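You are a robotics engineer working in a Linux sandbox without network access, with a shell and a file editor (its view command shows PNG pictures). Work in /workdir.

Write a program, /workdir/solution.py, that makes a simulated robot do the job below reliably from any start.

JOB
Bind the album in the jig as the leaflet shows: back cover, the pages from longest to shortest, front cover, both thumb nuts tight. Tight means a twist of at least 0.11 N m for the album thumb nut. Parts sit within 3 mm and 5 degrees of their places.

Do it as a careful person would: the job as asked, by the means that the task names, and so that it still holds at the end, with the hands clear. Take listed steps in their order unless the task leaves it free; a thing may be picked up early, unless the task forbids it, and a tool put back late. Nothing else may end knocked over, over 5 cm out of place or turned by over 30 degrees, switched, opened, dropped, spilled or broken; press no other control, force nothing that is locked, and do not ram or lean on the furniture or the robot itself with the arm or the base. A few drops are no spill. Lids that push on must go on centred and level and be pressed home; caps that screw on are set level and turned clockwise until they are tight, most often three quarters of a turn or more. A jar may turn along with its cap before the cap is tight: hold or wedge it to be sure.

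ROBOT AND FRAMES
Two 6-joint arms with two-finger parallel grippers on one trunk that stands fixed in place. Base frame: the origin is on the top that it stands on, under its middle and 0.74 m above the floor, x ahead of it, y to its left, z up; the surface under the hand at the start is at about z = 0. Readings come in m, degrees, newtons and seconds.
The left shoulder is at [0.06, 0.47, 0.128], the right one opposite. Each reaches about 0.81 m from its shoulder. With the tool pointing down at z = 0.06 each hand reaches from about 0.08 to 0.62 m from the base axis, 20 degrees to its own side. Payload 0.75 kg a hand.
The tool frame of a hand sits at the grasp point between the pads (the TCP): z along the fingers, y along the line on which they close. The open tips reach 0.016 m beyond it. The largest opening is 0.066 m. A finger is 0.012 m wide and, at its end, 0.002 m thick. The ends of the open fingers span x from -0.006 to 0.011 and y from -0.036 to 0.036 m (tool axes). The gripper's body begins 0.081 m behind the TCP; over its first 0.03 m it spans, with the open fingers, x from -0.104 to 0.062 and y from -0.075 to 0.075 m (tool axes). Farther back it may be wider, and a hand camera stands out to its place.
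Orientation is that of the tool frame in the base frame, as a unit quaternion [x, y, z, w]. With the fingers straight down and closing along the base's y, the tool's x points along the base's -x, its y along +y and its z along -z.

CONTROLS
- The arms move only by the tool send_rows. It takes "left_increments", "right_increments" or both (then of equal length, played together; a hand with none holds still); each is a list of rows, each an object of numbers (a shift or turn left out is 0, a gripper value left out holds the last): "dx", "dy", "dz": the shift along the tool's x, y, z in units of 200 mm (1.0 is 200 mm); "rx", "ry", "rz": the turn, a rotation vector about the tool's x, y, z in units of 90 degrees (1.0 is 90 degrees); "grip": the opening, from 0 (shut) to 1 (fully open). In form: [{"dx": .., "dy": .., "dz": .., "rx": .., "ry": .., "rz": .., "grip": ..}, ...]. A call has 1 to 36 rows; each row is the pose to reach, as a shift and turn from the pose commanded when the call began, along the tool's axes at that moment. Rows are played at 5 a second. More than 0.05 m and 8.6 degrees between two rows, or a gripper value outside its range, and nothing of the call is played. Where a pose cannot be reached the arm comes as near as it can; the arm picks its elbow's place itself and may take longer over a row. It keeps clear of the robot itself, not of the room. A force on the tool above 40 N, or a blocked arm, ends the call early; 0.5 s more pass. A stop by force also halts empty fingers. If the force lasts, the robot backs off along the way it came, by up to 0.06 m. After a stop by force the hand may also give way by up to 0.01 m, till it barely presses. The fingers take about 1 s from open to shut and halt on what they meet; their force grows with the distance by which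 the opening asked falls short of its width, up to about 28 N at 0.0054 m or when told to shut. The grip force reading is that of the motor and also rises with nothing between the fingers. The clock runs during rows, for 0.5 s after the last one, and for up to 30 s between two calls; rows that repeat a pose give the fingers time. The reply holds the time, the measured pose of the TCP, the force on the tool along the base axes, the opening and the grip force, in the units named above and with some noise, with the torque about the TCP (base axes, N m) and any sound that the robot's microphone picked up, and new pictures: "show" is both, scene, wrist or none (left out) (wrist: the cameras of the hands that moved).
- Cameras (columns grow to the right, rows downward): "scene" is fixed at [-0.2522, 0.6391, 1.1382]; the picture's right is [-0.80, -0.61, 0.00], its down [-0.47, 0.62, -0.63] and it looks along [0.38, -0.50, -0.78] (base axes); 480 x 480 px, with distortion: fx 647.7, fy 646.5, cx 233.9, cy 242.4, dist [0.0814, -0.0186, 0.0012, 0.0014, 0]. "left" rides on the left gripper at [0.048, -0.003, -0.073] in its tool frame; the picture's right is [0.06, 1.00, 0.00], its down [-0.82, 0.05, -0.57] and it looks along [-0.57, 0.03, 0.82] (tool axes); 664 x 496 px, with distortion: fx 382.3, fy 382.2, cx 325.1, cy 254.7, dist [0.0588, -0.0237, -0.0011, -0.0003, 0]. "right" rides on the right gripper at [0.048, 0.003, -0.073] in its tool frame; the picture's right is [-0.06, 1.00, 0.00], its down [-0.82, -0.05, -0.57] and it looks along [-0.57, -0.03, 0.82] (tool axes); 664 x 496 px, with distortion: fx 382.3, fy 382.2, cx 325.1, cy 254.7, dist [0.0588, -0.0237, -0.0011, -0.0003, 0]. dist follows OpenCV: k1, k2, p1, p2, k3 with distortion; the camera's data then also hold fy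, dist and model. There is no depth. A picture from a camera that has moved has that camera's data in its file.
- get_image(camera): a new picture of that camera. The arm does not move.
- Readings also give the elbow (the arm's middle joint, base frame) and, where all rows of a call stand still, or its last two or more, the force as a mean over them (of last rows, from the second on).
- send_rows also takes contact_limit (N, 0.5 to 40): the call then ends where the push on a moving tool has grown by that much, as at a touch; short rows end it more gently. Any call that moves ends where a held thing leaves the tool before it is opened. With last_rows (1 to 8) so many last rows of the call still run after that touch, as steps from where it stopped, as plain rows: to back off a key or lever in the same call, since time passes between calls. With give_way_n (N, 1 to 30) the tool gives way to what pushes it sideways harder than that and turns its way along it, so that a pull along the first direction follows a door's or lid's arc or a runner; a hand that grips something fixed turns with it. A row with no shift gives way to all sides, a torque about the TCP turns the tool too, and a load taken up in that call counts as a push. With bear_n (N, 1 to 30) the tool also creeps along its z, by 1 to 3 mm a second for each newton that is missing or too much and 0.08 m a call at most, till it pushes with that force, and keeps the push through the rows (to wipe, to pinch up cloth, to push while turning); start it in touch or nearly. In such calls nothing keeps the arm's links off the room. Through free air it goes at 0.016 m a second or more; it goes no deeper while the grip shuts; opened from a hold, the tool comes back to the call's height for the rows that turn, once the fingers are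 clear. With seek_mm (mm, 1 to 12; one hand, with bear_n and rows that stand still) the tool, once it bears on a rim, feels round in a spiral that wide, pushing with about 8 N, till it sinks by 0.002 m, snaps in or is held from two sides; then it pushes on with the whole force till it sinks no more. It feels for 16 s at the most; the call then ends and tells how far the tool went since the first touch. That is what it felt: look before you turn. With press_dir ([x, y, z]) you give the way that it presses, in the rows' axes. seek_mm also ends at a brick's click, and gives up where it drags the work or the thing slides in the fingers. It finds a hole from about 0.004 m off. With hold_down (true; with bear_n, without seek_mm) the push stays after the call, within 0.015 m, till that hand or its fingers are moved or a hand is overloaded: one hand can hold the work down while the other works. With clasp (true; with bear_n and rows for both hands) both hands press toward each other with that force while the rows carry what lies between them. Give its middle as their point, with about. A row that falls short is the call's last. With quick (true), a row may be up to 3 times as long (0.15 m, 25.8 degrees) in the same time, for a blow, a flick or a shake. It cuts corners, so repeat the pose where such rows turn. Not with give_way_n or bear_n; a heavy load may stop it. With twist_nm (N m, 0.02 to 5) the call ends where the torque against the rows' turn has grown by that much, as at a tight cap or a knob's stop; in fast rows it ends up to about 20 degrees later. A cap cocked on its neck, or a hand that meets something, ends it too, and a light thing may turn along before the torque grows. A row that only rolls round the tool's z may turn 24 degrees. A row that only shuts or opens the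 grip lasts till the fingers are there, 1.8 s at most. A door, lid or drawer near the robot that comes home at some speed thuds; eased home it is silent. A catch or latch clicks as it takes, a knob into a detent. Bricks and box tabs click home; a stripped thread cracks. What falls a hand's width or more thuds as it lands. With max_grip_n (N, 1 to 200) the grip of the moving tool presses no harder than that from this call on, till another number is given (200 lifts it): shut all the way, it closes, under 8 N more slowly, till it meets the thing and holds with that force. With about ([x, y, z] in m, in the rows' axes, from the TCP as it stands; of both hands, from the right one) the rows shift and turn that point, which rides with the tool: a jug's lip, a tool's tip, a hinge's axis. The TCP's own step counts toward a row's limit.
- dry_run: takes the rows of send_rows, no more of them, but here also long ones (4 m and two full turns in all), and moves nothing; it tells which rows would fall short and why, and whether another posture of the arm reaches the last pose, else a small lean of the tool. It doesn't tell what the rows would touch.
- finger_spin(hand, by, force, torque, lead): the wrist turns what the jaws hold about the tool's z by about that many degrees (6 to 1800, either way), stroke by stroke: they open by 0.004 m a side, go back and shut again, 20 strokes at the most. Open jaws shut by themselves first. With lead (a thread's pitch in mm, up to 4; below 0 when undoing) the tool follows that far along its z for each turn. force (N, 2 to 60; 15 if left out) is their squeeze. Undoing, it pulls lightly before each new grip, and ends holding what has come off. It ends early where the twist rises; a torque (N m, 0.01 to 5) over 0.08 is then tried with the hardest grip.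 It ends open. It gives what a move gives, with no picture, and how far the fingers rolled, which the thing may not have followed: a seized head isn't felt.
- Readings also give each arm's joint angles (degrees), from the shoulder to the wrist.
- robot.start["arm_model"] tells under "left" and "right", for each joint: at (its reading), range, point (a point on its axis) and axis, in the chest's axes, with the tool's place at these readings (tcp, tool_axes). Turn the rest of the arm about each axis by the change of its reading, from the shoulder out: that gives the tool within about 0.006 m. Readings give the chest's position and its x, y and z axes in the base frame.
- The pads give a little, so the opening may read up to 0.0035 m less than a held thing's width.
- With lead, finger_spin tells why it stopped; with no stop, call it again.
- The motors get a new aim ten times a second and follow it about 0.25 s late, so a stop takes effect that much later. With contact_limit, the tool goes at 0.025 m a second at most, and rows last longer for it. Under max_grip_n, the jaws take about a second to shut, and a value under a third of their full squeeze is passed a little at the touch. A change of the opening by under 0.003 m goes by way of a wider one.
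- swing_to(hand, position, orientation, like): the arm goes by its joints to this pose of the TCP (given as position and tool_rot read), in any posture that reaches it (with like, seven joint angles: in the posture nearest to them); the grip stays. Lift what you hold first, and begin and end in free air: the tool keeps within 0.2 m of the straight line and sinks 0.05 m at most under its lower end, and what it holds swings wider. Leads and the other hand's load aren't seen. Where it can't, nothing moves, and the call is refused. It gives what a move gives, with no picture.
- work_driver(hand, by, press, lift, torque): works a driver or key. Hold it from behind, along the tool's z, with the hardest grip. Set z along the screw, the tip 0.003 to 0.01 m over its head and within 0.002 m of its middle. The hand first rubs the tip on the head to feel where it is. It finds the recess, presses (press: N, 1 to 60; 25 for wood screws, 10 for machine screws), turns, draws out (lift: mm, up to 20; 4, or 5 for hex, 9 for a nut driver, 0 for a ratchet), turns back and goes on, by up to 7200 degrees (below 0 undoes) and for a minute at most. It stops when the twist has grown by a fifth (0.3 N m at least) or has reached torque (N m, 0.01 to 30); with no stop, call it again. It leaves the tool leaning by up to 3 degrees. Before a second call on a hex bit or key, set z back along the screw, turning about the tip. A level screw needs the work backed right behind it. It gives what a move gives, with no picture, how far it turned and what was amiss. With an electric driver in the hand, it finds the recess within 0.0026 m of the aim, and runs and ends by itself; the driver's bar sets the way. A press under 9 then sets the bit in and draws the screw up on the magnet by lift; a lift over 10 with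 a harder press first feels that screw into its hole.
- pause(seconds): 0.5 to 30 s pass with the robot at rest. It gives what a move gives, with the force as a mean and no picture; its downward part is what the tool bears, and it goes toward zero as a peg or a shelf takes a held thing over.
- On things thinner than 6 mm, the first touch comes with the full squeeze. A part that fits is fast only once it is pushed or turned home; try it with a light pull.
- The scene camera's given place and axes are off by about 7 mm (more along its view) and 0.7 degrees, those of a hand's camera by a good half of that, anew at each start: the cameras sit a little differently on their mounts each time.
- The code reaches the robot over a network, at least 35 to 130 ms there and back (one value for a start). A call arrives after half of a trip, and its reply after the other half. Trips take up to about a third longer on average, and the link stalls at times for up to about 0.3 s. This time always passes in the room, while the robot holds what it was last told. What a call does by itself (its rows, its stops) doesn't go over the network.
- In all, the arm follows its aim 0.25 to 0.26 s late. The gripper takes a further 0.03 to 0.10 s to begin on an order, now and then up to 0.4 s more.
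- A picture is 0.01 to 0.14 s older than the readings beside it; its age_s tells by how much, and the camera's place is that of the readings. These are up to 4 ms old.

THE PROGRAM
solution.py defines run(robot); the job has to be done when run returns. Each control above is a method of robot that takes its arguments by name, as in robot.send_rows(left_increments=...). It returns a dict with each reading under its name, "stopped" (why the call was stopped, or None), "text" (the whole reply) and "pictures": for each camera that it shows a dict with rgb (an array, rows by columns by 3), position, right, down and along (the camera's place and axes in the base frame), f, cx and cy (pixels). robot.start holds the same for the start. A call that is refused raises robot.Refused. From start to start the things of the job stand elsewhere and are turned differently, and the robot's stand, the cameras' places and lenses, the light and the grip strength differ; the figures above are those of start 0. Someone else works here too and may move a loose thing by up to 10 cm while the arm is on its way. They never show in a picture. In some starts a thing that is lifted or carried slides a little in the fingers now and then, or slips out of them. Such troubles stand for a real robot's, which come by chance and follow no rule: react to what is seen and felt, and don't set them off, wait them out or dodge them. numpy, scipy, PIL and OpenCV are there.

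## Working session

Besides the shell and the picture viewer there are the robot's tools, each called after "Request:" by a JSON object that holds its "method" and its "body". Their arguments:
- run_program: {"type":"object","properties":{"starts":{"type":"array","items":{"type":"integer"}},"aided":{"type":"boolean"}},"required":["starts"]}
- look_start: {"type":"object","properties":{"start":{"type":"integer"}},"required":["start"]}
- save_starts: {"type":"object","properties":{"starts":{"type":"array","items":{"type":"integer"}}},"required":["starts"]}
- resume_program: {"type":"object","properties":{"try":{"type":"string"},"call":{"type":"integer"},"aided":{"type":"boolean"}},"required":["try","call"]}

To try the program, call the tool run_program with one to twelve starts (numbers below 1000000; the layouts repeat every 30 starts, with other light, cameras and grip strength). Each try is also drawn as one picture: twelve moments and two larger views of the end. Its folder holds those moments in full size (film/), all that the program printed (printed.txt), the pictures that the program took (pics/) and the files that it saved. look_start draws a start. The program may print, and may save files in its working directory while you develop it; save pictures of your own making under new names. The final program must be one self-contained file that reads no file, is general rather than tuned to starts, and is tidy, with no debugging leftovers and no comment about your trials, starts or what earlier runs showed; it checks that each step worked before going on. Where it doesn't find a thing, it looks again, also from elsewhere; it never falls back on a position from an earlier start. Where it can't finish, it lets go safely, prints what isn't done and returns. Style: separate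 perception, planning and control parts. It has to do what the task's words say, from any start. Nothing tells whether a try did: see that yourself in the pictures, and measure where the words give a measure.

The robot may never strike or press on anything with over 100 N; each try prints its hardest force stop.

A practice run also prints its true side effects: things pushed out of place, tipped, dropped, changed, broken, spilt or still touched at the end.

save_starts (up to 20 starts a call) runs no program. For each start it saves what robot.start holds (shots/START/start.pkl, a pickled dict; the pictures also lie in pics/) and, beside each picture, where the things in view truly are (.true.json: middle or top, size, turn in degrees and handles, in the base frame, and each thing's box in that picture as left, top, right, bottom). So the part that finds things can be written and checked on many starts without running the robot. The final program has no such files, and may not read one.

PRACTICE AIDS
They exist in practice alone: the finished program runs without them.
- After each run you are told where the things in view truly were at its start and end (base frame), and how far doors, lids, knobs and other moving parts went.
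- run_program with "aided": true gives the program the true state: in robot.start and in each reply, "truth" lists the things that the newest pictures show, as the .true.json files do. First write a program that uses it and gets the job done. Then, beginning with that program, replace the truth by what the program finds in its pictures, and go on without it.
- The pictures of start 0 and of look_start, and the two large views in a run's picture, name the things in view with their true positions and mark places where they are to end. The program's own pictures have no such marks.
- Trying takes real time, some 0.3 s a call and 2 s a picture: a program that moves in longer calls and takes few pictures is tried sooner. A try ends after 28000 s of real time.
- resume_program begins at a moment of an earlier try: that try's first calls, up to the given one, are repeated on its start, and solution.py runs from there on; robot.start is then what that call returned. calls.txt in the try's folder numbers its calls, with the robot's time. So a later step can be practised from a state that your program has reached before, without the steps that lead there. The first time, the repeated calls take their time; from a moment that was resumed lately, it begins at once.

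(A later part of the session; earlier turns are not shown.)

```bash
cd /workdir && cat src/50_planning.py src/60_control.py
```

```text
# ======================================================================================
# Planning: where each part goes, and which hand takes it how
# ======================================================================================

SHEET_DEPTH, NUT_DEPTH = 12.5 * MM, 21 * MM     # from the TCP down to the underside of the held part
FINGERTIP = 16.8 * MM
CARRY_HEIGHT = 80 * MM                          # of the lowest point of the hand and its load
VIEW_HEIGHT = 115 * MM
NUT_AHEAD = 0.5 * MM                            # along the tool's x: towards the middle of the pads
NUT_OPENING = 2 * NUT_RADIUS + 14 * MM
STROKE = 310 * DEG


def strain(model, *tools):
    """How near the poses come to the limits of an arm; infinite where one is out of its reach."""
    kinematics, total = model.kinematics, 0.0
    for tool in tools:
        q = model.readings_for(tool)
        room = np.minimum(q - kinematics.limits[0], kinematics.limits[1] - q).min()
        bend = q[2] * kinematics.sense[2] - kinematics.crook
        if room < 5 * DEG or bend < 16 * DEG:
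            return np.inf
        total += max(0, 1 - room / (25 * DEG)) ** 2 + 4 * max(0, 1 - bend / (50 * DEG)) ** 2
    return total


class Grip:
    """An arm and the pose of its fingers in the part's frame; lean tips the part while it is put down."""

    def __init__(self, side, tool, cost, lean=0.0):
        self.side, self.tool, self.cost, self.lean = side, tool, cost, lean


def resting(thing, model):
    """A thing's pose as an arm is to take it: level if it nearly is, and facing away from the shoulder if round."""
    if thing.is_round:
        return facing_out(model, thing.pose[:3, 3])
    return flat(thing.pose, thing.pose[2, 3]) if lean_of(thing.pose) < 3 * DEG else thing.pose


def facing_out(model, point):
    x, y, _ = point - model.kinematics.shoulder
    return level(*point, np.arctan2(y, x))


def sheet_place(scene, sheet, heading):
    """Where a sheet belongs: the back cover in the jig about this way round, the others with holes round the posts."""
    if sheet is scene.sheets[0]:
        jig = flat(scene.album.pose, sheet.seat)
        return jig @ turn("z", 0 if np.cos(heading_of(jig) - heading) > 0 else np.pi)
    first, second = scene.post_tips()[:, :2]
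    x, y = second - first
    return level(*(first + second) / 2, sheet.seat, np.arctan2(y, x)) @ shift(*-binding_points(sheet).mean(0))


def tipped(place, lean):
    """The place, tipped about the line of the holes."""
    return place @ shift(y=HOLES_FROM_MIDDLE) @ turn("x", lean) @ shift(y=-HOLES_FROM_MIDDLE)


def plan_sheet(models, sheet, place):
    """The easiest grip with which one arm can take a sheet across its width and lower it at the place."""
    between_holes = binding_points(sheet)[:, 0].mean()
    grips = []
    for lean in (0, 5, -5, 10, -10, 15, -15):
        low = tipped(place, lean * DEG)
        high = raised(low, CARRY_HEIGHT + 5 * MM - place[2, 3])
        for side, model in models.items():
            start = resting(sheet, model)
            for flip in (0, np.pi):
                for along in np.arange(-18, 19, 9) * MM:
                    for pitch in np.arange(-20, 26, 5) * DEG:
                        tool = hand_pose(along, 0, 0, flip, pitch) @ shift(z=-SHEET_DEPTH)
                        cost = strain(model, high @ tool, low @ tool, start @ tool, raised(start, 70 * MM) @ tool)
                        cost += (pitch / (15 * DEG)) ** 2 + ((along - between_holes / 3) / (25 * MM)) ** 2
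                        grips.append(Grip(side, tool, cost + (lean / 6) ** 2, lean * DEG))
        best = min(grips, key=lambda grip: grip.cost)
        if best.cost < 4:
            break
    return best


def plan_nut(models, nut, target):
    """The easiest grip with which one arm can take a nut and set it down upright at a point."""
    grips = []
    for side, model in models.items():
        start, end = resting(nut, model), facing_out(model, target)
        for pitch in np.arange(-15, 31, 5) * DEG:
            lead = 8 * MM * max(0, np.sin(pitch))
            tool = hand_pose(0, 0, NUT_DEPTH - FINGERTIP + lead / 2, 0, pitch) @ shift(x=-lead, z=-FINGERTIP)
            cost = strain(model, start @ tool, raised(start, 70 * MM) @ tool, end @ tool,
                          raised(end, CARRY_HEIGHT - target[2]) @ tool)
            grips.append(Grip(side, tool, cost + (pitch / (15 * DEG)) ** 2))
    return min(grips, key=lambda grip: grip.cost)


def plan_post(models, scene, nut):
    """The number of the free post that suits a nut best, while the other nut gets the other one."""
    tips = scene.post_tips()
    free = [k for k in (0, 1) if k not in scene.on_post.values()]
    others = [other for other in scene.nuts if other is not nut and other.landmark and len(free) == 2]
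    return min(free, key=lambda k: sum(min(plan_nut(models, one, tips[post]).cost, 100)
                                       for one, post in zip([nut] + others, (k, 1 - k))))


def screwing_pose(model, point):
    """Fingers straight down round a nut that stands at this point, the wrist turned back for a stroke."""
    return facing_out(model, point) @ hand_pose(0, 0, NUT_DEPTH + 1.5 * MM, STROKE / 2) @ shift(x=-NUT_AHEAD)


def screwing_side(models, tip):
    """The arm that reaches best to screw a nut down on the post with this tip, and its strain."""
    tools = {side: screwing_pose(model, tip) for side, model in models.items()}
    return min((strain(models[side], raised(tool, -10 * MM), raised(tool, 22 * MM)), side)
               for side, tool in tools.items())[::-1]


def free_turn(nut):
    """How far a nut on its post can be turned before it may meet the cover."""
    return (nut.pose[2, 3] - nut.seat - 1.2 * MM) / THREAD_PITCH * 2 * np.pi


def plan_album(models, scene):
    """The album's heading: flush end to the left as in the leaflet, if the arms can work well that way."""
    def cost(heading):
        first = flat(scene.album.pose) @ turn("z", heading - heading_of(scene.album.pose))
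        total = 3 * np.sin(heading)
        for sheet in scene.sheets[:2] + scene.sheets[-2:-1]:
            if sheet.landmark:
                along = (binding_points(scene.sheets[0]) - binding_points(sheet))[0, 0]
                total += plan_sheet(models, sheet, first @ shift(along, 0, sheet.seat)).cost / 3
        return total

    return min((heading_of(scene.album.pose) + flip for flip in (0, np.pi)), key=cost)


def view_from(model, tool, points, slopes):
    """The nearest pose in reach, level with a tool pose, that shows a point in one of these directions.

    A direction is given by its slopes against the fingers: ahead of the camera, and aside."""
    camera = (tool @ model.mount)[:3, 3]
    poses = []
    for point in points:
        for ahead, aside in slopes:
            ray = tool[:3, :3] @ (-ahead, aside, 1)
            poses.append(shift(*(point - camera - ray * (point - camera)[2] / ray[2])) @ tool)
    for share in (1, 0.7, 0.4):
        for other in sorted(poses, key=lambda other: distance(other, tool)):
            other = tool + share * (other - tool)
            if np.isfinite(strain(model, other)):
                return other
    return tool


def survey_poses(side):
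    """Views over an arm's half of the table, with the wrist in many postures."""
    s = 1 if side == "left" else -1
    return [hand_pose(x, s * y, z, s * heading * DEG, pitch * DEG) for x, y, z, heading, pitch in (
        (0.19, 0.36, 0.23, 0, -12), (0.18, 0.17, 0.23, 0, -12), (0.28, 0.10, 0.19, -90, -5),
        (0.27, 0.16, 0.16, 60, -10), (0.30, 0.33, 0.15, -30, -15))]


def search_poses(models, near):
    """Pairs of an arm and a pose to look from: round the point where a thing was last, then over the whole table."""
    pairs = []
    for side in sorted(models, key=lambda side: np.linalg.norm(models[side].kinematics.shoulder - near)):
        model = models[side]
        for swing, back, height in ((0, 0.06, 0.17), (-50, 0.05, 0.14), (50, 0.05, 0.14)):
            ground = flat(facing_out(model, near)) @ turn("z", swing * DEG)
            pairs.append((side, ground @ hand_pose(-back, 0, height, 0)))
    pairs += [(side, tool) for side in dict(pairs) for tool in survey_poses(side)]
    return [(side, tool) for side, tool in pairs if np.isfinite(strain(models[side], tool))]


def parking_pose(side):
    return hand_pose(0.28, 0.47 if side == "left" else -0.47, 0.2, 0)


# ======================================================================================
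# Control: moving one arm to true poses through its soft, sticky joints
# ======================================================================================

class Trouble(Exception):
    """A step did not work out."""


class Arm:
    TRAIL = np.array([0.18, 0.47, 0.36, 0.08, 0.08, 0.25]) * DEG            # of a moving joint behind its aim
    ONWARD_ERROR = np.array([0.03, 0.04, 0.05, 0.05, 0.05, 0.1]) * DEG      # of a step that keeps its way
    REVERSAL_ERROR = np.array([0.06, 0.2, 0.15, 0.12, 0.12, 0.2]) * DEG
    LEARNING = np.array([0.7, 0.5, 0.5, 0.5, 0.5, 0.7])
    CARE = spread(0.4, 1.5, 0.3, 0.4)                                       # errors of the fingers that weigh alike
    FULL_OPENING = 66 * MM

    def __init__(self, robot, side):
        self.robot, self.side = robot, side
        start = robot.start
        self.kinematics = Kinematics(start["arm_model"][side], np.array(start["chest position"]))
        self.read(start)
        picture = start["pictures"][side]
        axes = Rotation.from_matrix(np.array([picture[key] for key in ("right", "down", "along")]).T)
        mount = inv(self.kinematics.forward(self.q)) @ pose(axes.as_matrix(), picture["position"])
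        self.model = ArmModel(self.kinematics, mount)
        self.aim, self.way, self.bias = self.q.copy(), np.zeros(6), np.zeros(6)
        self.white, self.parked = None, False

    def read(self, reply):
        rotation = Rotation.from_quat(reply[self.side + "_tool_rot"]).as_matrix()
        self.q = self.kinematics.inverse(pose(rotation, reply[self.side + "_position"]))
        self.gap = reply[self.side + "_finger_gap"]
        self.twist = -rotation[:, 2] @ reply[self.side + "_torque"]
        return reply

    def tool(self):
        return self.model.tool(self.q)

    def rest(self, seconds):
        self.read(self.robot.pause(seconds=seconds))

    def picture(self):
        self.rest(0.5)
        return View(self.robot.get_image(camera=self.side)["pictures"][self.side])

    def shot(self, view, q, gap):
        view.sort_materials(self.white, inv(self.model.mount), gap)
        return Shot(self.model, q, view)

    def look(self):
        view = self.picture()
        return self.shot(view, self.q, self.gap)

    def send(self, rows, **options):
        self.parked = False
        try:
            reply = self.read(self.robot.send_rows(**{self.side + "_increments": rows}, **options))
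        except self.robot.Refused as reason:
            raise Trouble(f"a move of the {self.side} arm was refused: {reason}")
        if reply["stopped"]:
            self.aim, self.way = self.q.copy(), np.zeros(6)
            raise Trouble(f"the {self.side} arm stopped: {reply['stopped']}")

    def follow(self, path, **options):
        """Leads the aim through up to 36 poses."""
        rows = unstep(inv(self.kinematics.forward(self.aim)) @ path)
        for before, row in zip(rows, rows[1:]):
            if before[3:] @ row[3:] < -1:
                row[3:] -= 2 * np.pi * unit(row[3:])
        rows /= np.repeat((0.2, 90 * DEG), 3)
        self.send([dict(zip(("dx", "dy", "dz", "rx", "ry", "rz"), map(float, row))) for row in rows], **options)
        self.aim = self.kinematics.inverse(path[-1])

    def set_opening(self, gap):
        self.send([{"grip": float(np.clip(gap / self.FULL_OPENING, 0, 1))}] * 2)

    def drive(self, aim, stride):
        """Moves the aim there in a straight line, easing in and out, by at most this much a row."""
        origin = self.aim
        ends = self.kinematics.forward(np.array([origin, aim]))
        swing = abs(aim - origin)[[0, 3, 5]].sum() + abs((aim - origin)[[1, 2, 4]].sum())
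        length = max(distance(*ends) / stride, swing / (7 * DEG))
        shares = np.interp(np.linspace(0, 1, int(length * 1.25) + 2)[1:], (0, 0.2, 0.8, 1), (0, 0.125, 0.875, 1))
        path = self.kinematics.forward(origin + shares[:, None] * (aim - origin))
        path[:, :3, 3] = ends[0, :3, 3] + shares[:, None] * (ends[1] - ends[0])[:3, 3]
        path = np.concatenate([path, path[-1:]])
        for first in range(0, len(path), 36):
            self.follow(path[first:first + 36])

    def lag(self, q, way):
        """How far the joints rest behind their aims after moving this way; the shoulder's lag goes with its load."""
        angles = q * self.kinematics.sense
        load = np.sin(angles[1] + self.kinematics.crook) + np.sin(angles[1] + angles[2])
        lag = self.TRAIL * way
        lag[1] = load * (lag[1] - 1.05 * DEG * self.kinematics.sense[1])
        return lag

    def goal_for(self, tool):
        """Joint readings for a pose, and which joints are to move. One stays put where that promises less error."""
        exact = self.model.readings_for(tool)
        tips = self.kinematics.forward(exact + 1e-6 * np.eye(7, 6, -1)) @ shift(z=FINGERTIP)
        slopes = (unstep(inv(tips[0]) @ tips[1:]) / 1e-6 / self.CARE).T
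        choices = []
        for moving in map(np.array, product((False, True), repeat=6)):
            change = np.where(moving, 0, self.q - exact)
            change[moving] = -np.linalg.pinv(slopes[:, moving]) @ slopes @ change
            onward = np.sign(exact + change - self.q) == self.way
            errors = slopes * np.where(onward, self.ONWARD_ERROR, self.REVERSAL_ERROR) * moving
            cost = np.linalg.norm(np.r_[slopes @ change, errors.ravel(), change / (3 * DEG)])
            choices.append((cost, exact + change, moving))
        return min(choices, key=lambda choice: choice[0])[1:]

    def move(self, tool, stride=35 * MM):
        """One move to a pose. Each joint's aim leads by its lag, and by what else it has lately fallen short."""
        goal, moving = self.goal_for(tool)
        self.bias += self.LEARNING * (self.aim - self.q - self.lag(self.q, self.way) - self.bias)
        self.way = np.where(moving, np.sign(goal - self.q), self.way)
        lead = np.clip(self.bias + self.lag(goal, self.way), -2.5 * DEG, 2.5 * DEG)
        self.drive(np.where(moving, goal + lead, self.aim), stride)

    def miss(self, tool):
        """How far the fingers are beside a pose, a turn counting at 30 mm, and how far above it."""
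        now = self.tool()
        beside = np.hypot(np.linalg.norm((now - tool)[:2, 3]), 30 * MM * np.linalg.norm(unstep(inv(now) @ tool)[3:]))
        return beside, now[2, 3] - tool[2, 3]

    def lower(self, tool, stride=7 * MM):
        """Goes down to a pose in short, corrected steps; returns how far above it something held the hand up."""
        stuck = 0
        while stuck < 2:
            height = self.miss(tool)[1]
            if height < 1 * MM:
                break
            wanted = height / np.ceil(height / stride)
            self.move(raised(tool, height - wanted), 8 * MM)
            stuck = stuck + 1 if height - self.miss(tool)[1] < 0.3 * wanted else 0
        return self.miss(tool)[1]

    def line_up(self, tool, tolerance):
        """Creeps down towards a pose until the fingers are right above it. Joints that keep their way run true."""
        for _ in range(4):
            self.lower(raised(tool, 5 * MM))
            for _ in range(6):
                beside, height = self.miss(tool)
                if beside < tolerance:
                    return
                if height < 0.5 * MM:
                    break
                self.move(raised(tool, height - 1.5 * MM))
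            self.move(raised(tool, 20 * MM))
        raise Trouble(f"the {self.side} hand could not be lined up")

    def rise(self, height):
        """Lifts the TCP straight up to at least this height."""
        tool = self.tool()
        if tool[2, 3] < height - 3 * MM:
            self.move(raised(tool, height - tool[2, 3]), 15 * MM)

    def withdraw(self, gap):
        """Opens the fingers this far, draws them up and then opens them fully."""
        self.set_opening(gap)
        self.rise(VIEW_HEIGHT)
        if gap < self.FULL_OPENING:
            self.set_opening(self.FULL_OPENING)

    def travel(self, tool, depth=FINGERTIP):
        """Goes to a pose in free air; depth is how far the fingers or their load reach down below the TCP."""
        if np.linalg.norm((self.tool() - tool)[:2, 3]) > 15 * MM:
            self.rise(CARRY_HEIGHT + depth)
        self.move(tool)

    def park(self):
        if not self.parked:
            self.travel(parking_pose(self.side))
            self.parked = True


class Stroke:
    """One turn of the wrist round a nut, to and fro.

    The wrist's lead bears the weight of the camera, so it turns with the hand; the arm's lead does not."""

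    PUSH, REST = 5.5 * MM, 2 * MM   # how far the aim lies beyond the fingers: to press a little, or not

    def __init__(self, arm):
        self.arm, self.angle, self.sunk = arm, 0.0, 0.0
        self.lead = arm.aim - arm.q - arm.lag(arm.q, arm.way) + arm.lag(arm.q, 0)
        self.start = arm.kinematics.forward(arm.q)
        self.sag = inv(self.start) @ arm.kinematics.forward(arm.q + self.lead * (0, 0, 0, 1, 1, 0))

    def go(self, angles, depths):
        kinematics = self.arm.kinematics
        poses = self.start @ turn("z", np.array(angles)) @ pose(pos=np.outer(depths, (0, 0, 1))) @ self.sag
        aims = kinematics.inverse(poses) + self.lead * (1, 1, 1, 0, 0, 0)
        self.angle, self.arm.way = angles[-1], np.zeros(6)
        self.arm.follow(kinematics.forward(aims), quick=True)

    def steps_to(self, angle):
        return np.linspace(self.angle, angle, int(abs(angle - self.angle) / (22 * DEG)) + 2)[1:]

    def turn_free(self, angle):
        """Turns the open fingers to this angle; returns the twist that is read."""
        angles = self.steps_to(angle)
        self.go(angles, np.full(len(angles), self.sunk + self.REST))
        return self.arm.twist

    def screw(self, angle):
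        """Turns clockwise by this much and follows the thread with a light push; returns the twist that is read."""
        angles = self.steps_to(self.angle + angle)
        depths = angles / (2 * np.pi) * THREAD_PITCH
        self.sunk = depths[-1]
        self.go(angles, depths + self.PUSH)
        return self.arm.twist

    def let_go(self):
        self.turn_free(self.angle)
        self.arm.set_opening(NUT_OPENING)
```

```bash
cd /workdir && cat src/70_job.py; cat dev/debug.py
```

```text
# ======================================================================================
# The job
# ======================================================================================

ATTEMPTS = 7
TIGHT = 0.11                # N m


class Binder:
    def __init__(self, robot):
        self.arms = {side: Arm(robot, side) for side in ("left", "right")}
        self.models = {side: arm.model for side, arm in self.arms.items()}
        self.scene = Scene()
        self.heading = None         # of the album
        self.holder, self.taken_from = None, None
        self.to_do = self.scene.sheets + self.scene.nuts

    def use(self, side):
        """The arm of this side, with the other one out of its way."""
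        self.arms["right" if side == "left" else "left"].park()
        return self.arms[side]

    # ---- looking ----

    def survey(self):
        shots = []
        for side in ("right", "left"):
            arm, taken = self.use(side), []
            for tool in survey_poses(side):
                arm.travel(tool)
                taken.append((arm.picture(), arm.q, arm.gap))
            arm.white = np.median([view.white() for view, _, _ in taken], 0)
            arm.model.mount = fit_fingers([(view, gap) for view, _, gap in taken], arm.model.mount)
            shots += [arm.shot(*entry) for entry in taken]
        self.scene.first_sight(shots)
        for thing in self.scene.things:
            any(thing.landmark or self.scene.find(shot, thing) for shot in shots)

    def locate(self, thing):
        """Looks for a thing from one place after another, unless it is known where it is."""
        if thing.landmark:
            return
        near = np.array([0.25, 0, 0]) if thing.last_pose is None else thing.last_pose[:3, 3]
        for side, tool in search_poses(self.models, near):
            arm = self.use(side)
            arm.travel(tool)
            shot = arm.look()
            if self.scene.find(shot, thing):
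                return
        raise Trouble(f"the {thing.name} is not found")

    def see(self, shot, thing, afresh=False):
        """Makes sure that the picture shows a thing about where it was."""
        before = thing.pose
        if before is None or thing not in self.scene.notice(shot, thing if afresh else None):
            thing.lose()
            raise Trouble(f"the {thing.name} is not seen where it was")
        if distance(before, thing.pose) > 10 * MM:
            raise Trouble(f"the {thing.name} has moved")

    def see_album(self, arm, tool):
        """Measures the album with the empty hand, held as it will be for the next part."""
        scene = self.scene
        middle = scene.post_tips().mean(0) if len(scene.album.posts) else scene.album.pose[:3, 3]
        arm.travel(view_from(arm.model, raised(tool, VIEW_HEIGHT - tool[2, 3]), [middle], [(0.42, 0)]))
        self.see(arm.look(), scene.album, afresh=True)

    def see_held(self):
        shot = self.holder.look()
        if not self.scene.check_held(shot):
            raise Trouble(f"the {self.scene.held.name} is not seen in the fingers")
        return shot

    # ---- handling ----

    def pick(self, arm, thing, grip):
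        def tool():
            wanted = resting(thing, arm.model) @ grip.tool
            return raised(wanted, max(0, FINGERTIP - 1 * MM - wanted[2, 3]))

        width = 2 * NUT_RADIUS if thing.is_round else SHEET_WIDTH
        arm.travel(raised(tool(), max(70 * MM, CARRY_HEIGHT + FINGERTIP - tool()[2, 3])))
        self.see(arm.look(), thing)
        arm.move(raised(tool(), 28 * MM), 20 * MM)
        self.see(arm.look(), thing)
        arm.line_up(raised(tool(), (14 if thing.is_round else 8) * MM), 1.5 * MM)
        if arm.lower(tool()) > 7 * MM:
            raise Trouble(f"the fingers did not get down to the {thing.name}")
        held_at = inv(arm.tool()) @ resting(thing, arm.model)
        held_at[1, 3] = 0
        thing.lose()
        self.holder, self.taken_from = arm, arm.tool()
        self.scene.held, self.scene.held_at = thing, held_at
        arm.set_opening(0)
        if not width - 6 * MM < arm.gap < width + 3 * MM:
            raise Trouble(f"the fingers did not close on the {thing.name}")
        arm.rise(arm.tool()[2, 3] + 20 * MM)
        self.see_held()

    def carry(self, tool):
        """Travels with the held part, keeping its lowest corner above everything."""
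        load = apply(self.holder.tool() @ self.scene.held_at, self.scene.held.corners())
        self.holder.travel(tool, max(FINGERTIP, self.holder.tool()[2, 3] - load[:, 2].min()))

    def release(self):
        """Lets go and draws the hand up."""
        arm, thing = self.holder, self.scene.held
        thing.last_pose = arm.tool() @ self.scene.held_at
        self.holder, self.scene.held = None, None
        arm.withdraw(NUT_OPENING if thing.is_round else arm.FULL_OPENING)

    def recover(self):
        """Brings both hands back to open and empty; a part that is still held goes back where it was taken."""
        arm = self.holder
        if arm and arm.gap > 10 * MM:
            self.carry(raised(self.taken_from, max(70 * MM, CARRY_HEIGHT + FINGERTIP - self.taken_from[2, 3])))
            arm.move(raised(self.taken_from, 20 * MM), 20 * MM)
            arm.lower(raised(self.taken_from, 1 * MM))
        if arm:
            self.release()
        for arm in self.arms.values():
            if arm.gap < arm.FULL_OPENING - 5 * MM:
                arm.withdraw(NUT_OPENING)

    # ---- the steps ----

    def stack(self, sheet):
        scene = self.scene
        self.locate(sheet)
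        self.locate(scene.album)
        if self.heading is None:
            self.heading = plan_album(self.models, scene)
        if not self.is_seated(sheet):
            place = sheet_place(scene, sheet, self.heading)
            grip = plan_sheet(self.models, sheet, place)
            if not np.isfinite(grip.cost):
                raise Trouble(f"no arm reaches both the {sheet.name} and the jig")
            arm = self.use(grip.side)
            self.see_album(arm, place @ grip.tool)
            self.pick(arm, sheet, grip)
            self.lay_in(arm, sheet, grip.lean)
            self.release()
            scene.check_at(arm.look(), sheet, sheet_place(scene, sheet, self.heading))
            if not self.is_seated(sheet):
                raise Trouble(f"the {sheet.name} is not seated")
        scene.put_on_top(sheet, sheet_place(scene, sheet, self.heading))

    def is_seated(self, sheet):
        if not sheet.landmark:
            return False
        off = unstep(inv(sheet_place(self.scene, sheet, self.heading)) @ sheet.pose)
        return (abs(off) < spread(3.5, 1.8, 2.5, 3.5)).all()

    def lay_in(self, arm, sheet, lean):
        """Lowers the held sheet into the jig or over the posts, to where it can be let go."""
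        scene = self.scene

        def wanted(height):
            return raised(tipped(sheet_place(scene, sheet, self.heading), lean), height - sheet.seat)

        def tool(height):
            return wanted(height) @ inv(scene.held_at)

        def follows(height):
            self.see_held()
            off = unstep(inv(wanted(height)) @ arm.tool() @ scene.held_at)
            return off[2] < 2.5 * MM and np.linalg.norm(off[3:5]) < 4 * DEG

        entry = BED_TOP + (POST_TOP if sheet.holes else 5 * MM)
        for _ in range(3):
            marks = scene.post_tips() if sheet.holes else apply(scene.album.pose, box((-0.085, 0.085), [0], [entry]))
            above = tool(CARRY_HEIGHT + 5 * MM)
            self.carry(view_from(arm.model, above, marks, [(0.24, -0.55), (0.24, 0.55)]))
            self.see(self.see_held(), scene.album)
            if not np.isfinite(strain(arm.model, tool(entry), tool(entry + 25 * MM))):
                raise Trouble(f"the {sheet.name} lies badly in the fingers")
            arm.move(tool(entry + 27 * MM))
            arm.lower(tool(entry + 13 * MM))
            self.see_held()
            arm.line_up(tool(entry + 3 * MM), 1.0 * MM)
            tips_below = FINGERTIP - scene.held_at[2, 3] + 1.5 * MM
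            end = sheet.seat + (max(tips_below, 0) + 60 * MM * max(0, np.sin(lean)) if sheet.holes else 0)
            midway = max(entry - 6.5 * MM, end)
            arm.lower(tool(midway), 5 * MM)
            if follows(midway) and (midway - end < 2 * MM or arm.lower(tool(end), 9 * MM) < 3 * MM):
                return
            print(f"the {sheet.name} is caught; lifting it again")
            arm.rise(CARRY_HEIGHT + FINGERTIP)
            self.see_held()
        raise Trouble(f"the {sheet.name} does not go down")

    def fasten(self, nut):
        scene = self.scene
        self.locate(scene.album)
        if nut not in scene.on_post:
            self.locate(nut)
            if scene.post_under(nut) is None:
                self.set_on(nut)
            if scene.post_under(nut) is None:
                raise Trouble(f"the {nut.name} does not sit on a post")
            scene.on_post[nut] = scene.post_under(nut)
        self.tighten(nut)

    def set_on(self, nut):
        """Takes a nut and sets it on the tip of a post."""
        scene = self.scene
        post = plan_post(self.models, scene, nut)
        grip = plan_nut(self.models, nut, scene.post_tips()[post])
        if not np.isfinite(grip.cost):
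            raise Trouble(f"no arm reaches both the {nut.name} and its post")
        arm = self.use(grip.side)

        def place(height):
            """The nut's pose with its underside this high above the tip."""
            return raised(facing_out(arm.model, scene.post_tips()[post]), height)

        def tool(height):
            return place(height) @ pose(grip.tool[:3, :3]) @ shift(*-scene.held_at[:3, 3])

        self.see_album(arm, place(0) @ grip.tool)
        self.pick(arm, nut, grip)
        for _ in range(3):
            self.carry(view_from(arm.model, tool(28 * MM), [scene.post_tips()[post]], [(0.2, 0)]))
            self.see(self.see_held(), scene.album)
            arm.move(tool(27 * MM))
            arm.lower(tool(13 * MM))
            self.see_held()
            arm.line_up(tool(2 * MM), 0.8 * MM)
            arm.lower(tool(-5.5 * MM), 3 * MM)
            self.see_held()
            if (arm.tool() @ scene.held_at - place(0))[2, 3] < -2.5 * MM:
                self.release()
                scene.check_at(arm.look(), nut, place(-4 * MM))
                return
            print(f"the {nut.name} has missed its post; lifting it again")
            arm.rise(CARRY_HEIGHT + NUT_DEPTH)
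            self.see_held()
        raise Trouble(f"the {nut.name} does not go on its post")

    def see_on_post(self, arm, nut):
        """Measures a nut on its post; returns how far it is above its seat."""
        scene = self.scene
        shot = arm.look()
        nut.lose()
        self.see(shot, scene.album)
        if not scene.check_at(shot, nut, level(*scene.post_tips()[scene.on_post[nut]][:2], nut.seat + 3 * MM, 0)):
            del scene.on_post[nut]
            raise Trouble(f"the {nut.name} is not seen on its post")
        return nut.pose[2, 3] - nut.seat

    def reach_round(self, arm, nut):
        """Brings the open fingers round a nut on its post."""
        for _ in range(5):
            self.see_on_post(arm, nut)
            tool = screwing_pose(arm.model, nut.pose[:3, 3])
            off = unstep(inv(tool) @ arm.tool())
            if (abs(off) < spread(1.8, 2.5, 1.3, 10)).all():
                return
            arm.rise(tool[2, 3] + 18 * MM)
            arm.line_up(raised(tool, 1 * MM), 1.2 * MM)
            arm.lower(tool)
        raise Trouble(f"the fingers do not get round the {nut.name}")

    def tighten(self, nut):
        """Screws a nut down stroke by stroke, and goes by the twist once it is near the cover."""
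        scene = self.scene
        tip = scene.post_tips()[scene.on_post[nut]]
        side, cost = screwing_side(self.models, tip)
        if not np.isfinite(cost):
            raise Trouble(f"no arm reaches down to the {nut.name}")
        arm = self.use(side)
        arm.travel(raised(screwing_pose(arm.model, tip), 22 * MM))
        arm.set_opening(NUT_OPENING)
        idle = Stroke(arm)
        friction = np.mean([idle.turn_free(angle) for angle in np.arange(1, 7) * 45 * DEG])
        idle.turn_free(0)
        wanted = 1.5 * TIGHT
        for _ in range(13):
            self.reach_round(arm, nut)
            stroke = Stroke(arm)
            arm.set_opening(0)
            if not abs(arm.gap - 2 * NUT_RADIUS) < 4 * MM:
                raise Trouble(f"the fingers did not close on the {nut.name}")
            twist = self.wind(stroke, free_turn(nut), friction, wanted)
            stroke.let_go()
            if twist > wanted:
                arm.withdraw(NUT_OPENING)
                return
            if twist > 0:
                wanted = max(0.9 * wanted, 1.15 * TIGHT)
            stroke.turn_free(0)
        raise Trouble(f"the {nut.name} does not get tight")

    def wind(self, stroke, free, friction, wanted):
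        """Turns a nut until it takes the wanted twist or the fingers slip; returns that twist, or 0 if it runs free."""
        if free > 0:
            stroke.screw(min(free, STROKE))
        twists = [0.0]
        while stroke.angle < STROKE - 5 * DEG:
            twists.append(stroke.screw(15 * DEG) - friction)
            if np.mean(twists[-2:]) > wanted or min(twists[-4:]) > TIGHT / 2:
                return np.mean(twists[-2:])
        return 0.0

    def bind(self):
        if not self.scene.sightings:
            self.survey()
        while self.to_do:
            part = self.to_do[0]
            for _ in range(ATTEMPTS):
                try:
                    self.recover()
                    self.fasten(part) if part.is_round else self.stack(part)
                    break
                except Trouble as trouble:
                    print(trouble)
            else:
                break
            self.to_do = self.to_do[1:]
        self.recover()
        for arm in self.arms.values():
            arm.park()
        if self.to_do:
            print("not done:", ", ".join(part.name for part in self.to_do))


def run(robot):
    Binder(robot).bind()


# ---- development logger (not part of the final program) ----
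import pickle as _pk, time as _time, traceback as _tb
np.set_printoptions(linewidth=200, suppress=True, precision=2)
_log = open("log.txt", "w", buffering=1); _LIMITS = globals().get("_LIMITS", (1700, 9)); _D = {"troubles": 0, "pics": 0, "t": 0, "calls": 0, "moves": [], "shots": []}
_U = spread(1, 1, 1, 1)
def _say(*a): print("[%5.1f c%d p%d]" % (_D["t"], _D["calls"], _D["pics"]), *a, file=_log)
def _p(t): return np.r_[t[:3, 3] / MM, heading_of(t) / DEG, lean_of(t) / DEG]
_print = print
def print(*a, **k):
    if "file" not in k: _say("PRINT", *a); _D["troubles"] += 1
    _print(*a, **k)
def _wrap(cls, name, after=None, before=None):
    if not hasattr(cls, name): return
    old = getattr(cls, name)
    def new(self, *a, **k):
        b = before(self, *a, **k) if before else None
        r = old(self, *a, **k)
        if after: after(self, r, b, *a, **k)
        return r
    setattr(cls, name, new)
class _Robot:
    def __init__(s, r): s._r = r; s.start = r.start; s.Refused = r.Refused
    def __getattr__(s, n):
        f = getattr(s._r, n)
        def g(**k):
            if _D["t"] - s.start["t"] > _LIMITS[0] or _D["troubles"] > _LIMITS[1]: raise RuntimeError("practice budget used up")
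            r = f(**k); _D["calls"] += 1; _D["t"] = r.get("t", _D["t"]); _D["last"] = r if "left_position" in r else _D["last"]
            if r["pictures"]: _D["pics"] += 1
            if r["stopped"] or n not in ("send_rows", "get_image", "pause"): _say(n, {a: b for a, b in k.items() if "incr" not in a}, "STOPPED" if r["stopped"] else "", r["stopped"])
            ex = [l for l in r["text"].split("\n") if not l.startswith(("t:", "left_", "right_", "chest", "truth")) and "joints allow" not in l and l.strip()]
            if ex and n != "get_image": _say("   TEXT", ex)
            if r.get("truth"): _D["truth"] = r["truth"]
            return r
        return g
def _mv(s, r, b, tool, *a, **k):
    goal = s.model.readings_for(tool); _D["moves"].append((s.side, _D["t"], b[0], b[1], goal, s.aim.copy(), s.q.copy()))
    e = s.tool() ; _say("  move", s.side[0], "to", _p(tool), "err", np.r_[(e - tool)[:3, 3] / MM, unstep(inv(tool) @ e)[3:] / DEG], "F", _D["last"][s.side + "_ft_force"])
_wrap(Arm, "move", _mv, lambda s, *a, **k: (s.aim.copy(), s.q.copy()))
_wrap(Arm, "set_opening", lambda s, r, b, g: _say("  opening", s.side[0], round(g / MM), "->", s.gap, _D["last"][s.side + "_grip_force"]))
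_wrap(Arm, "lower", lambda s, r, b, *a, **k: _say("  lowered, left", round(r / MM, 1)))
_wrap(Arm, "follow", lambda s, r, b, path, **k: k and _say("  follow %d q6 %.1f twist %.3f" % (len(path), s.q[5] / DEG, s.twist), r, _p(s.tool()), "F", _D["last"][s.side + "_ft_force"], "gap", s.gap))
_wrap(Binder, "see", lambda s, r, b, shot, th, **k: th is s.scene.album and _say("  album", _p(shot.camera() @ [x for x in s.scene.sightings if x.landmark is th.landmark][-1].at)))
_wrap(Arm, "settle", lambda s, r, b, tool: _say("  settle", (s.tool() - tool)[:3, 3] / MM, "F", _D["last"][s.side + "_ft_force"]))
_wrap(Binder, "see_on_post", lambda s, r, b, arm, nut: _say("  on post", _p(nut.pose), "height %.1f" % (r / MM), "in hand", (inv(arm.tool()) @ nut.pose)[:3, 3] / MM, "off post", (nut.pose[:3, 3] - s.scene.post_tips()[s.scene.on_post[nut]]) / MM))
_fits = []
_wrap(Fit, "__init__", lambda s, r, b, view, thing, expected, doubt, others=(), *a, **k: _fits.append((s, view, thing, list(others), expected)))
_PAL = np.array([(110,110,110),(255,240,200),(110,60,30),(220,170,100),(140,50,180),(40,80,220),(30,160,60),(255,220,0),(255,120,0),(220,20,20),(0,0,0)], np.uint8)
def _draw(view):
    im = np.ascontiguousarray(view.rgb.astype(np.uint8))
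    last = {}
    for e in _fits:
        if e[1] is view and (e[2].name not in last or e[0].count >= last[e[2].name][0].count): last[e[2].name] = e
    for f, v, th, oth, _ in last.values():
        P, px, n, m, sl = outline(v, th, f.at, oth)
        if not len(P): continue
        o, ok = find_edges(v, px, n, m, 3)
        for a, k, e in zip(px, ok, o / sl): cv2.circle(im, tuple((a * 16).round().astype(int)), 20, (0, 255, 255) if k and abs(e) < 1.5 else (255, 0, 255), -1, cv2.LINE_AA, 4)
    cv2.imwrite("fit_%03d.jpg" % view.number, im[..., ::-1])
_wrap(Arm, "picture", lambda s, r, b: setattr(r, "number", _D["pics"]))
_wrap(Arm, "shot", lambda s, r, b, view, q, gap: _D["shots"].append((view.number, s.side, q, gap, s.white, s.model.mount)))
def _fl(n):
    for f, v, th, oth, ex in _fits[n:]:
        if f.in_view >= 12: _say("    fit", th.name, "%.2f %d/%d" % (f.share, f.count, f.in_view), "d", unstep(inv(ex) @ f.at) / _U, "sd", getattr(f, "doubt", _U * 0) / _U)
def _not(s, r, b, shot, *a):
    _fl(b[0]); _draw(shot.view); _say("  noticed", [(t.name, _p(t.pose)) for t in r if t is s.album or t.landmark not in b[2]], "misfits", np.array([x.misfit for x in s.sightings[b[1]:]])); del _fits[:-12]
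_wrap(Scene, "notice", _not, lambda s, shot, *a: (len(_fits), len(s.sightings), [t.landmark for t in s.things]))
_wrap(Scene, "check_held", lambda s, r, b, shot: (_fl(b), _draw(shot.view), _say("  held", r, unstep(inv(hand_pose(0, 0, 0, 0)) @ inv(s.held_at)) / _U)), lambda s, shot: len(_fits))
_wrap(Scene, "check_at", lambda s, r, b, shot, *a: (_fl(b), _draw(shot.view), _say("  check_at", r)), lambda s, *a: len(_fits))
_wrap(Scene, "measure_posts", lambda s, r, b, shot: _say("  posts", (s.album.posts - binding_points(s.album)).ravel() / MM))
_wrap(Scene, "find", lambda s, r, b, shot, th: _say("  find", th.name, "pic", shot.view.number, r and _p(th.pose)))
def _fs(s, r, b, shots):
    for sh in shots: _draw(sh.view)
    _say("first sight", len(s.sightings), np.array([x.misfit for x in s.sightings]))
    for t in s.things: _say("   ", t.name, t.landmark and (_p(t.pose), sum(x.landmark is t.landmark for x in s.sightings)))
    _fits.clear()
_wrap(Scene, "first_sight", _fs)
def _cal(s):
    for h, m in s.models.items(): _say("cal", h, m.errors[:8] / DEG, m.errors[8:14] / MM, m.errors[14:] / DEG, "mount", m.mount[:3, 3] / MM, "white", s.arms[h].white)
_wrap(Binder, "survey", lambda s, r, b: _cal(s))
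_wrap(Binder, "pick", None, lambda s, arm, th, grip, *a, **k: _say("PICK", th.name, arm.side, _p(th.pose), "grip", unstep(inv(hand_pose(0, 0, 0, 0)) @ grip.tool) / _U, "cost %.1f lean %.0f" % (grip.cost, grip.lean / DEG)))
_wrap(Binder, "__init__", lambda s, *a: _D.__setitem__("binder", s))
import sys as _sys, types as _types
_m = _sys.modules["sol"] = _types.ModuleType("sol")
for _k, _v in list(globals().items()):
    if isinstance(_v, type) and _v.__module__ == Binder.__module__ and _v is not Binder: setattr(_m, _k, _v); _v.__module__ = "sol"
_m.Binder = Binder; Binder.__module__ = "sol"
def _dump(s):
    r = s.arms["left"].robot
    for a in s.arms.values(): a.robot = None
    _pk.dump(s, open("state_%04d.pkl" % _D["calls"], "wb"))
    for a in s.arms.values(): a.robot = r
for _n in ("stack", "set_on", "tighten"): _wrap(Binder, _n, None, lambda s, part: (_dump(s), _say("STEP", part.name)))
_run = run
if "_STATE" in globals():
    def _run(robot):
        import base64, zlib
        b = _D["binder"] = _pk.loads(zlib.decompress(base64.b64decode(_STATE))); _D["calls"] = _CALL; _D["last"] = robot.start
        for a in b.arms.values(): a.robot = robot
        if "_patch" in globals(): _patch(b)
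        b.bind()
def run(robot):
    t0 = _time.process_time()
    try: _run(_Robot(robot))
    except BaseException:
        _say(_tb.format_exc()); _print(_tb.format_exc()[-600:])
    b = _D.pop("binder"); _cal(b); _say("cpu", _time.process_time() - t0); _D.pop("last", None)
    _pk.dump(_D, open("dbg.pkl", "wb"))
```

```bash
cd /workdir && cat tools/lib.py tools/sub.py && ls runs | tail -30 && ls tools && ls shots | wc -l
```

```text
import os; os.environ['OMP_NUM_THREADS']=os.environ['OPENBLAS_NUM_THREADS']='1'
import glob,pickle,json,time
for _f in sorted(glob.glob('/workdir/src/*.py')): exec(compile(open(_f).read(),_f,'exec'))
np.set_printoptions(linewidth=200,suppress=True,precision=2)
def reading(r,h): return pose(Rotation.from_quat(r[h+'_tool_rot']).as_matrix(),r[h+'_position'])
def campose(p): return pose(Rotation.from_matrix(np.array([p['right'],p['down'],p['along']]).T).as_matrix(),p['position'])
PAL=np.array([(110,110,110),(255,240,200),(110,60,30),(220,170,100),(140,50,180),(40,80,220),(30,160,60),(255,220,0),(255,120,0),(220,20,20),(0,0,0)],np.uint8)
def labimg(v): return PAL[v.labels]
def save(name,ims,cols,sc=1):
    h=max(i.shape[0] for i in ims);w=max(i.shape[1] for i in ims);o=np.zeros((h*((len(ims)+cols-1)//cols),w*cols,3),np.uint8)
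    for k,i in enumerate(ims): o[k//cols*h:k//cols*h+i.shape[0],k%cols*w:k%cols*w+i.shape[1]]=i
    cv2.imwrite(name,cv2.resize(o,None,fx=sc,fy=sc,interpolation=cv2.INTER_AREA)[...,::-1])
def overlay(v,items,im=None):
    im=np.ascontiguousarray(v.rgb.astype(np.uint8)) if im is None else im
    for th,at,oth in items:
        P,px,n,m,sl=outline(v,th,at,oth)
        if not len(P): continue
        o,ok=find_edges(v,px,n,m,3);o/=sl
        for a,k,e in zip(px,ok,o): cv2.circle(im,tuple((a*16).round().astype(int)),20,(0,255,255) if k and abs(e)<1.5 else (255,0,255),-1,cv2.LINE_AA,4)
        if th.holes:
            for a in find_rims(v,th,at,oth,2)[1]: cv2.circle(im,tuple((a*16).round().astype(int)),14,(255,255,255),-1,cv2.LINE_AA,4)
    return im
import sys, types
class _Un(pickle.Unpickler):
    def find_class(s, m, n): return globals()[n] if m == 'sol' else super().find_class(m, n)
class Run:
    def __init__(s, tag):
        s.R = glob.glob('/workdir/runs/%s*' % tag)[0]
        s.D = pickle.load(open(s.R + '/dbg.pkl', 'rb'))
        fs = sorted(glob.glob(s.R + '/pics/*.png'), key=lambda f: int(f.split('/')[-1].split('_')[0]))
        s.files = fs[-s.D['pics']:]
        s.states = sorted(glob.glob(s.R + '/state_*.pkl'))
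    def state(s, k=-1): return _Un(open(s.states[k], 'rb')).load()
    def view(s, n):
        f = s.files[n - 1]; j = json.load(open(f[:-3] + 'json')); j['rgb'] = cv2.imread(f)[..., ::-1].copy(); j.setdefault('f', j.get('fx'))
        v = View(j); _, v.side, v.q, v.gap, v.wh, v.mount = [x for x in s.D['shots'] if x[0] == n][0]; v.sort_materials(v.wh, inv(v.mount), v.gap); return v
    def shot(s, n, b=None):
        v = s.view(n); b = b or s.state(); return Shot(b.models[v.side], v.q, v)
def crop(im, c, r, sc):
    im = np.pad(im, ((r, r), (r, r), (0, 0))); x, y = int(c[0]), int(c[1])
    return cv2.resize(im[y:y + 2 * r, x:x + 2 * r], None, fx=sc, fy=sc, interpolation=cv2.INTER_CUBIC)
import glob
def sub(f,a,b,n=1):
    f=glob.glob('/workdir/src/%s*.py'%f)[0] if f[:2].isdigit() else f
    s=open(f).read(); assert a in s,(f,a); assert n==0 or s.count(a)==1,(f,a,s.count(a)); open(f,'w').write(s.replace(a,b))
010_start19
011_start19
012_start19
013_start19
013_start2
014_start19
015_start19
016_start19
017_start19
018_start19
019_start19
020_start19
021_start19
022_start19
023_start19
024_start19
025_start19
026_start19
027_start19
028_start31
028_start32
028_start33
028_start34
029_start33
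030_start32
030_start33
031_start31
031_start32
031_start33
031_start34
base.py
cal1.py
cal2.py
cal3.py
col.py
db.py
ex1.py
ex2.py
ex3.py
ex4.py
fing.py
geo.py
jig1.py
kin.py
ld.py
lib.py
mont.py
nuts.sh
sub.py
summ.py
t1.py
t10.py
t11.py
t12.py
t13.py
t14.py
t2.py
t20.py
t21.py
t22.py
t23.py
t24.py
t3.py
t4.py
t5.py
t6.py
t7.py
t8.py
t9.py
tau.py
vis0.py
30
```

```bash
cd /workdir && grep -E "STEP|PRINT|PICK" runs/028_start34/log.txt | head -40; grep -n "not seated" runs/028_start34/log.txt | head
```

```text
[ 70.7 c32 p10] STEP back cover
[105.6 c35 p11] PICK back cover left [313.34 198.99  16.     8.71   0.01] grip [  9.    0.  -12.5   0.    0.    0. ] cost 0.0 lean 0
[150.6 c69 p18] STEP purple page
[161.3 c73 p19] PICK purple page right [ 299.88 -319.33   16.      4.9     0.01] grip [   9.    -0.   -12.5   -0.    -0.  -180. ] cost 0.1 lean 0
[218.8 c113 p26] STEP blue page
[221.6 c116 p27] PICK blue page right [ 286.84 -167.5    16.01    4.91    0.  ] grip [   9.    -0.   -12.5   -0.    -0.  -180. ] cost 0.1 lean 0
[274.8 c157 p34] STEP green page
[285.1 c161 p35] PICK green page left [278.68 424.21  16.01   8.73   0.  ] grip [  9.    0.  -12.5   0.    0.    0. ] cost 0.0 lean 0
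[333.6 c200 p42] STEP yellow page
[349.6 c205 p43] PICK yellow page right [ 306.08 -394.53   16.04    4.81    0.01] grip [ -1.09   0.   -12.45   0.     5.     0.  ] cost 0.5 lean 0
[410.1 c247 p50] STEP orange page
[419.4 c250 p51] PICK orange page right [ 293.19 -243.41   15.99    4.81    0.02] grip [  -1.09   -0.    -12.45   -7.85   -0.   -179.83] cost 0.1 lean 0
[470.2 c287 p58] PRINT the orange page is not seated
[470.2 c287 p58] STEP orange page
[480.5 c291 p59] PRINT the yellow page is not seen where it was
[480.5 c291 p59] STEP orange page
[652.6 c342 p75] PRINT the yellow page is not found
[652.6 c342 p75] STEP orange page
[826.8 c394 p91] PRINT the yellow page is not found
[826.8 c394 p91] STEP orange page
[996.1 c446 p107] PRINT the yellow page is not found
[996.1 c446 p107] STEP orange page
[1167.6 c498 p123] PRINT the yellow page is not found
[1167.6 c498 p123] STEP orange page
[1337.7 c550 p139] PRINT the yellow page is not found
[1343.2 c551 p139] PRINT not done: orange page, red page, front cover, first thumb nut, second thumb nut
433:[470.2 c287 p58] PRINT the orange page is not seated
```

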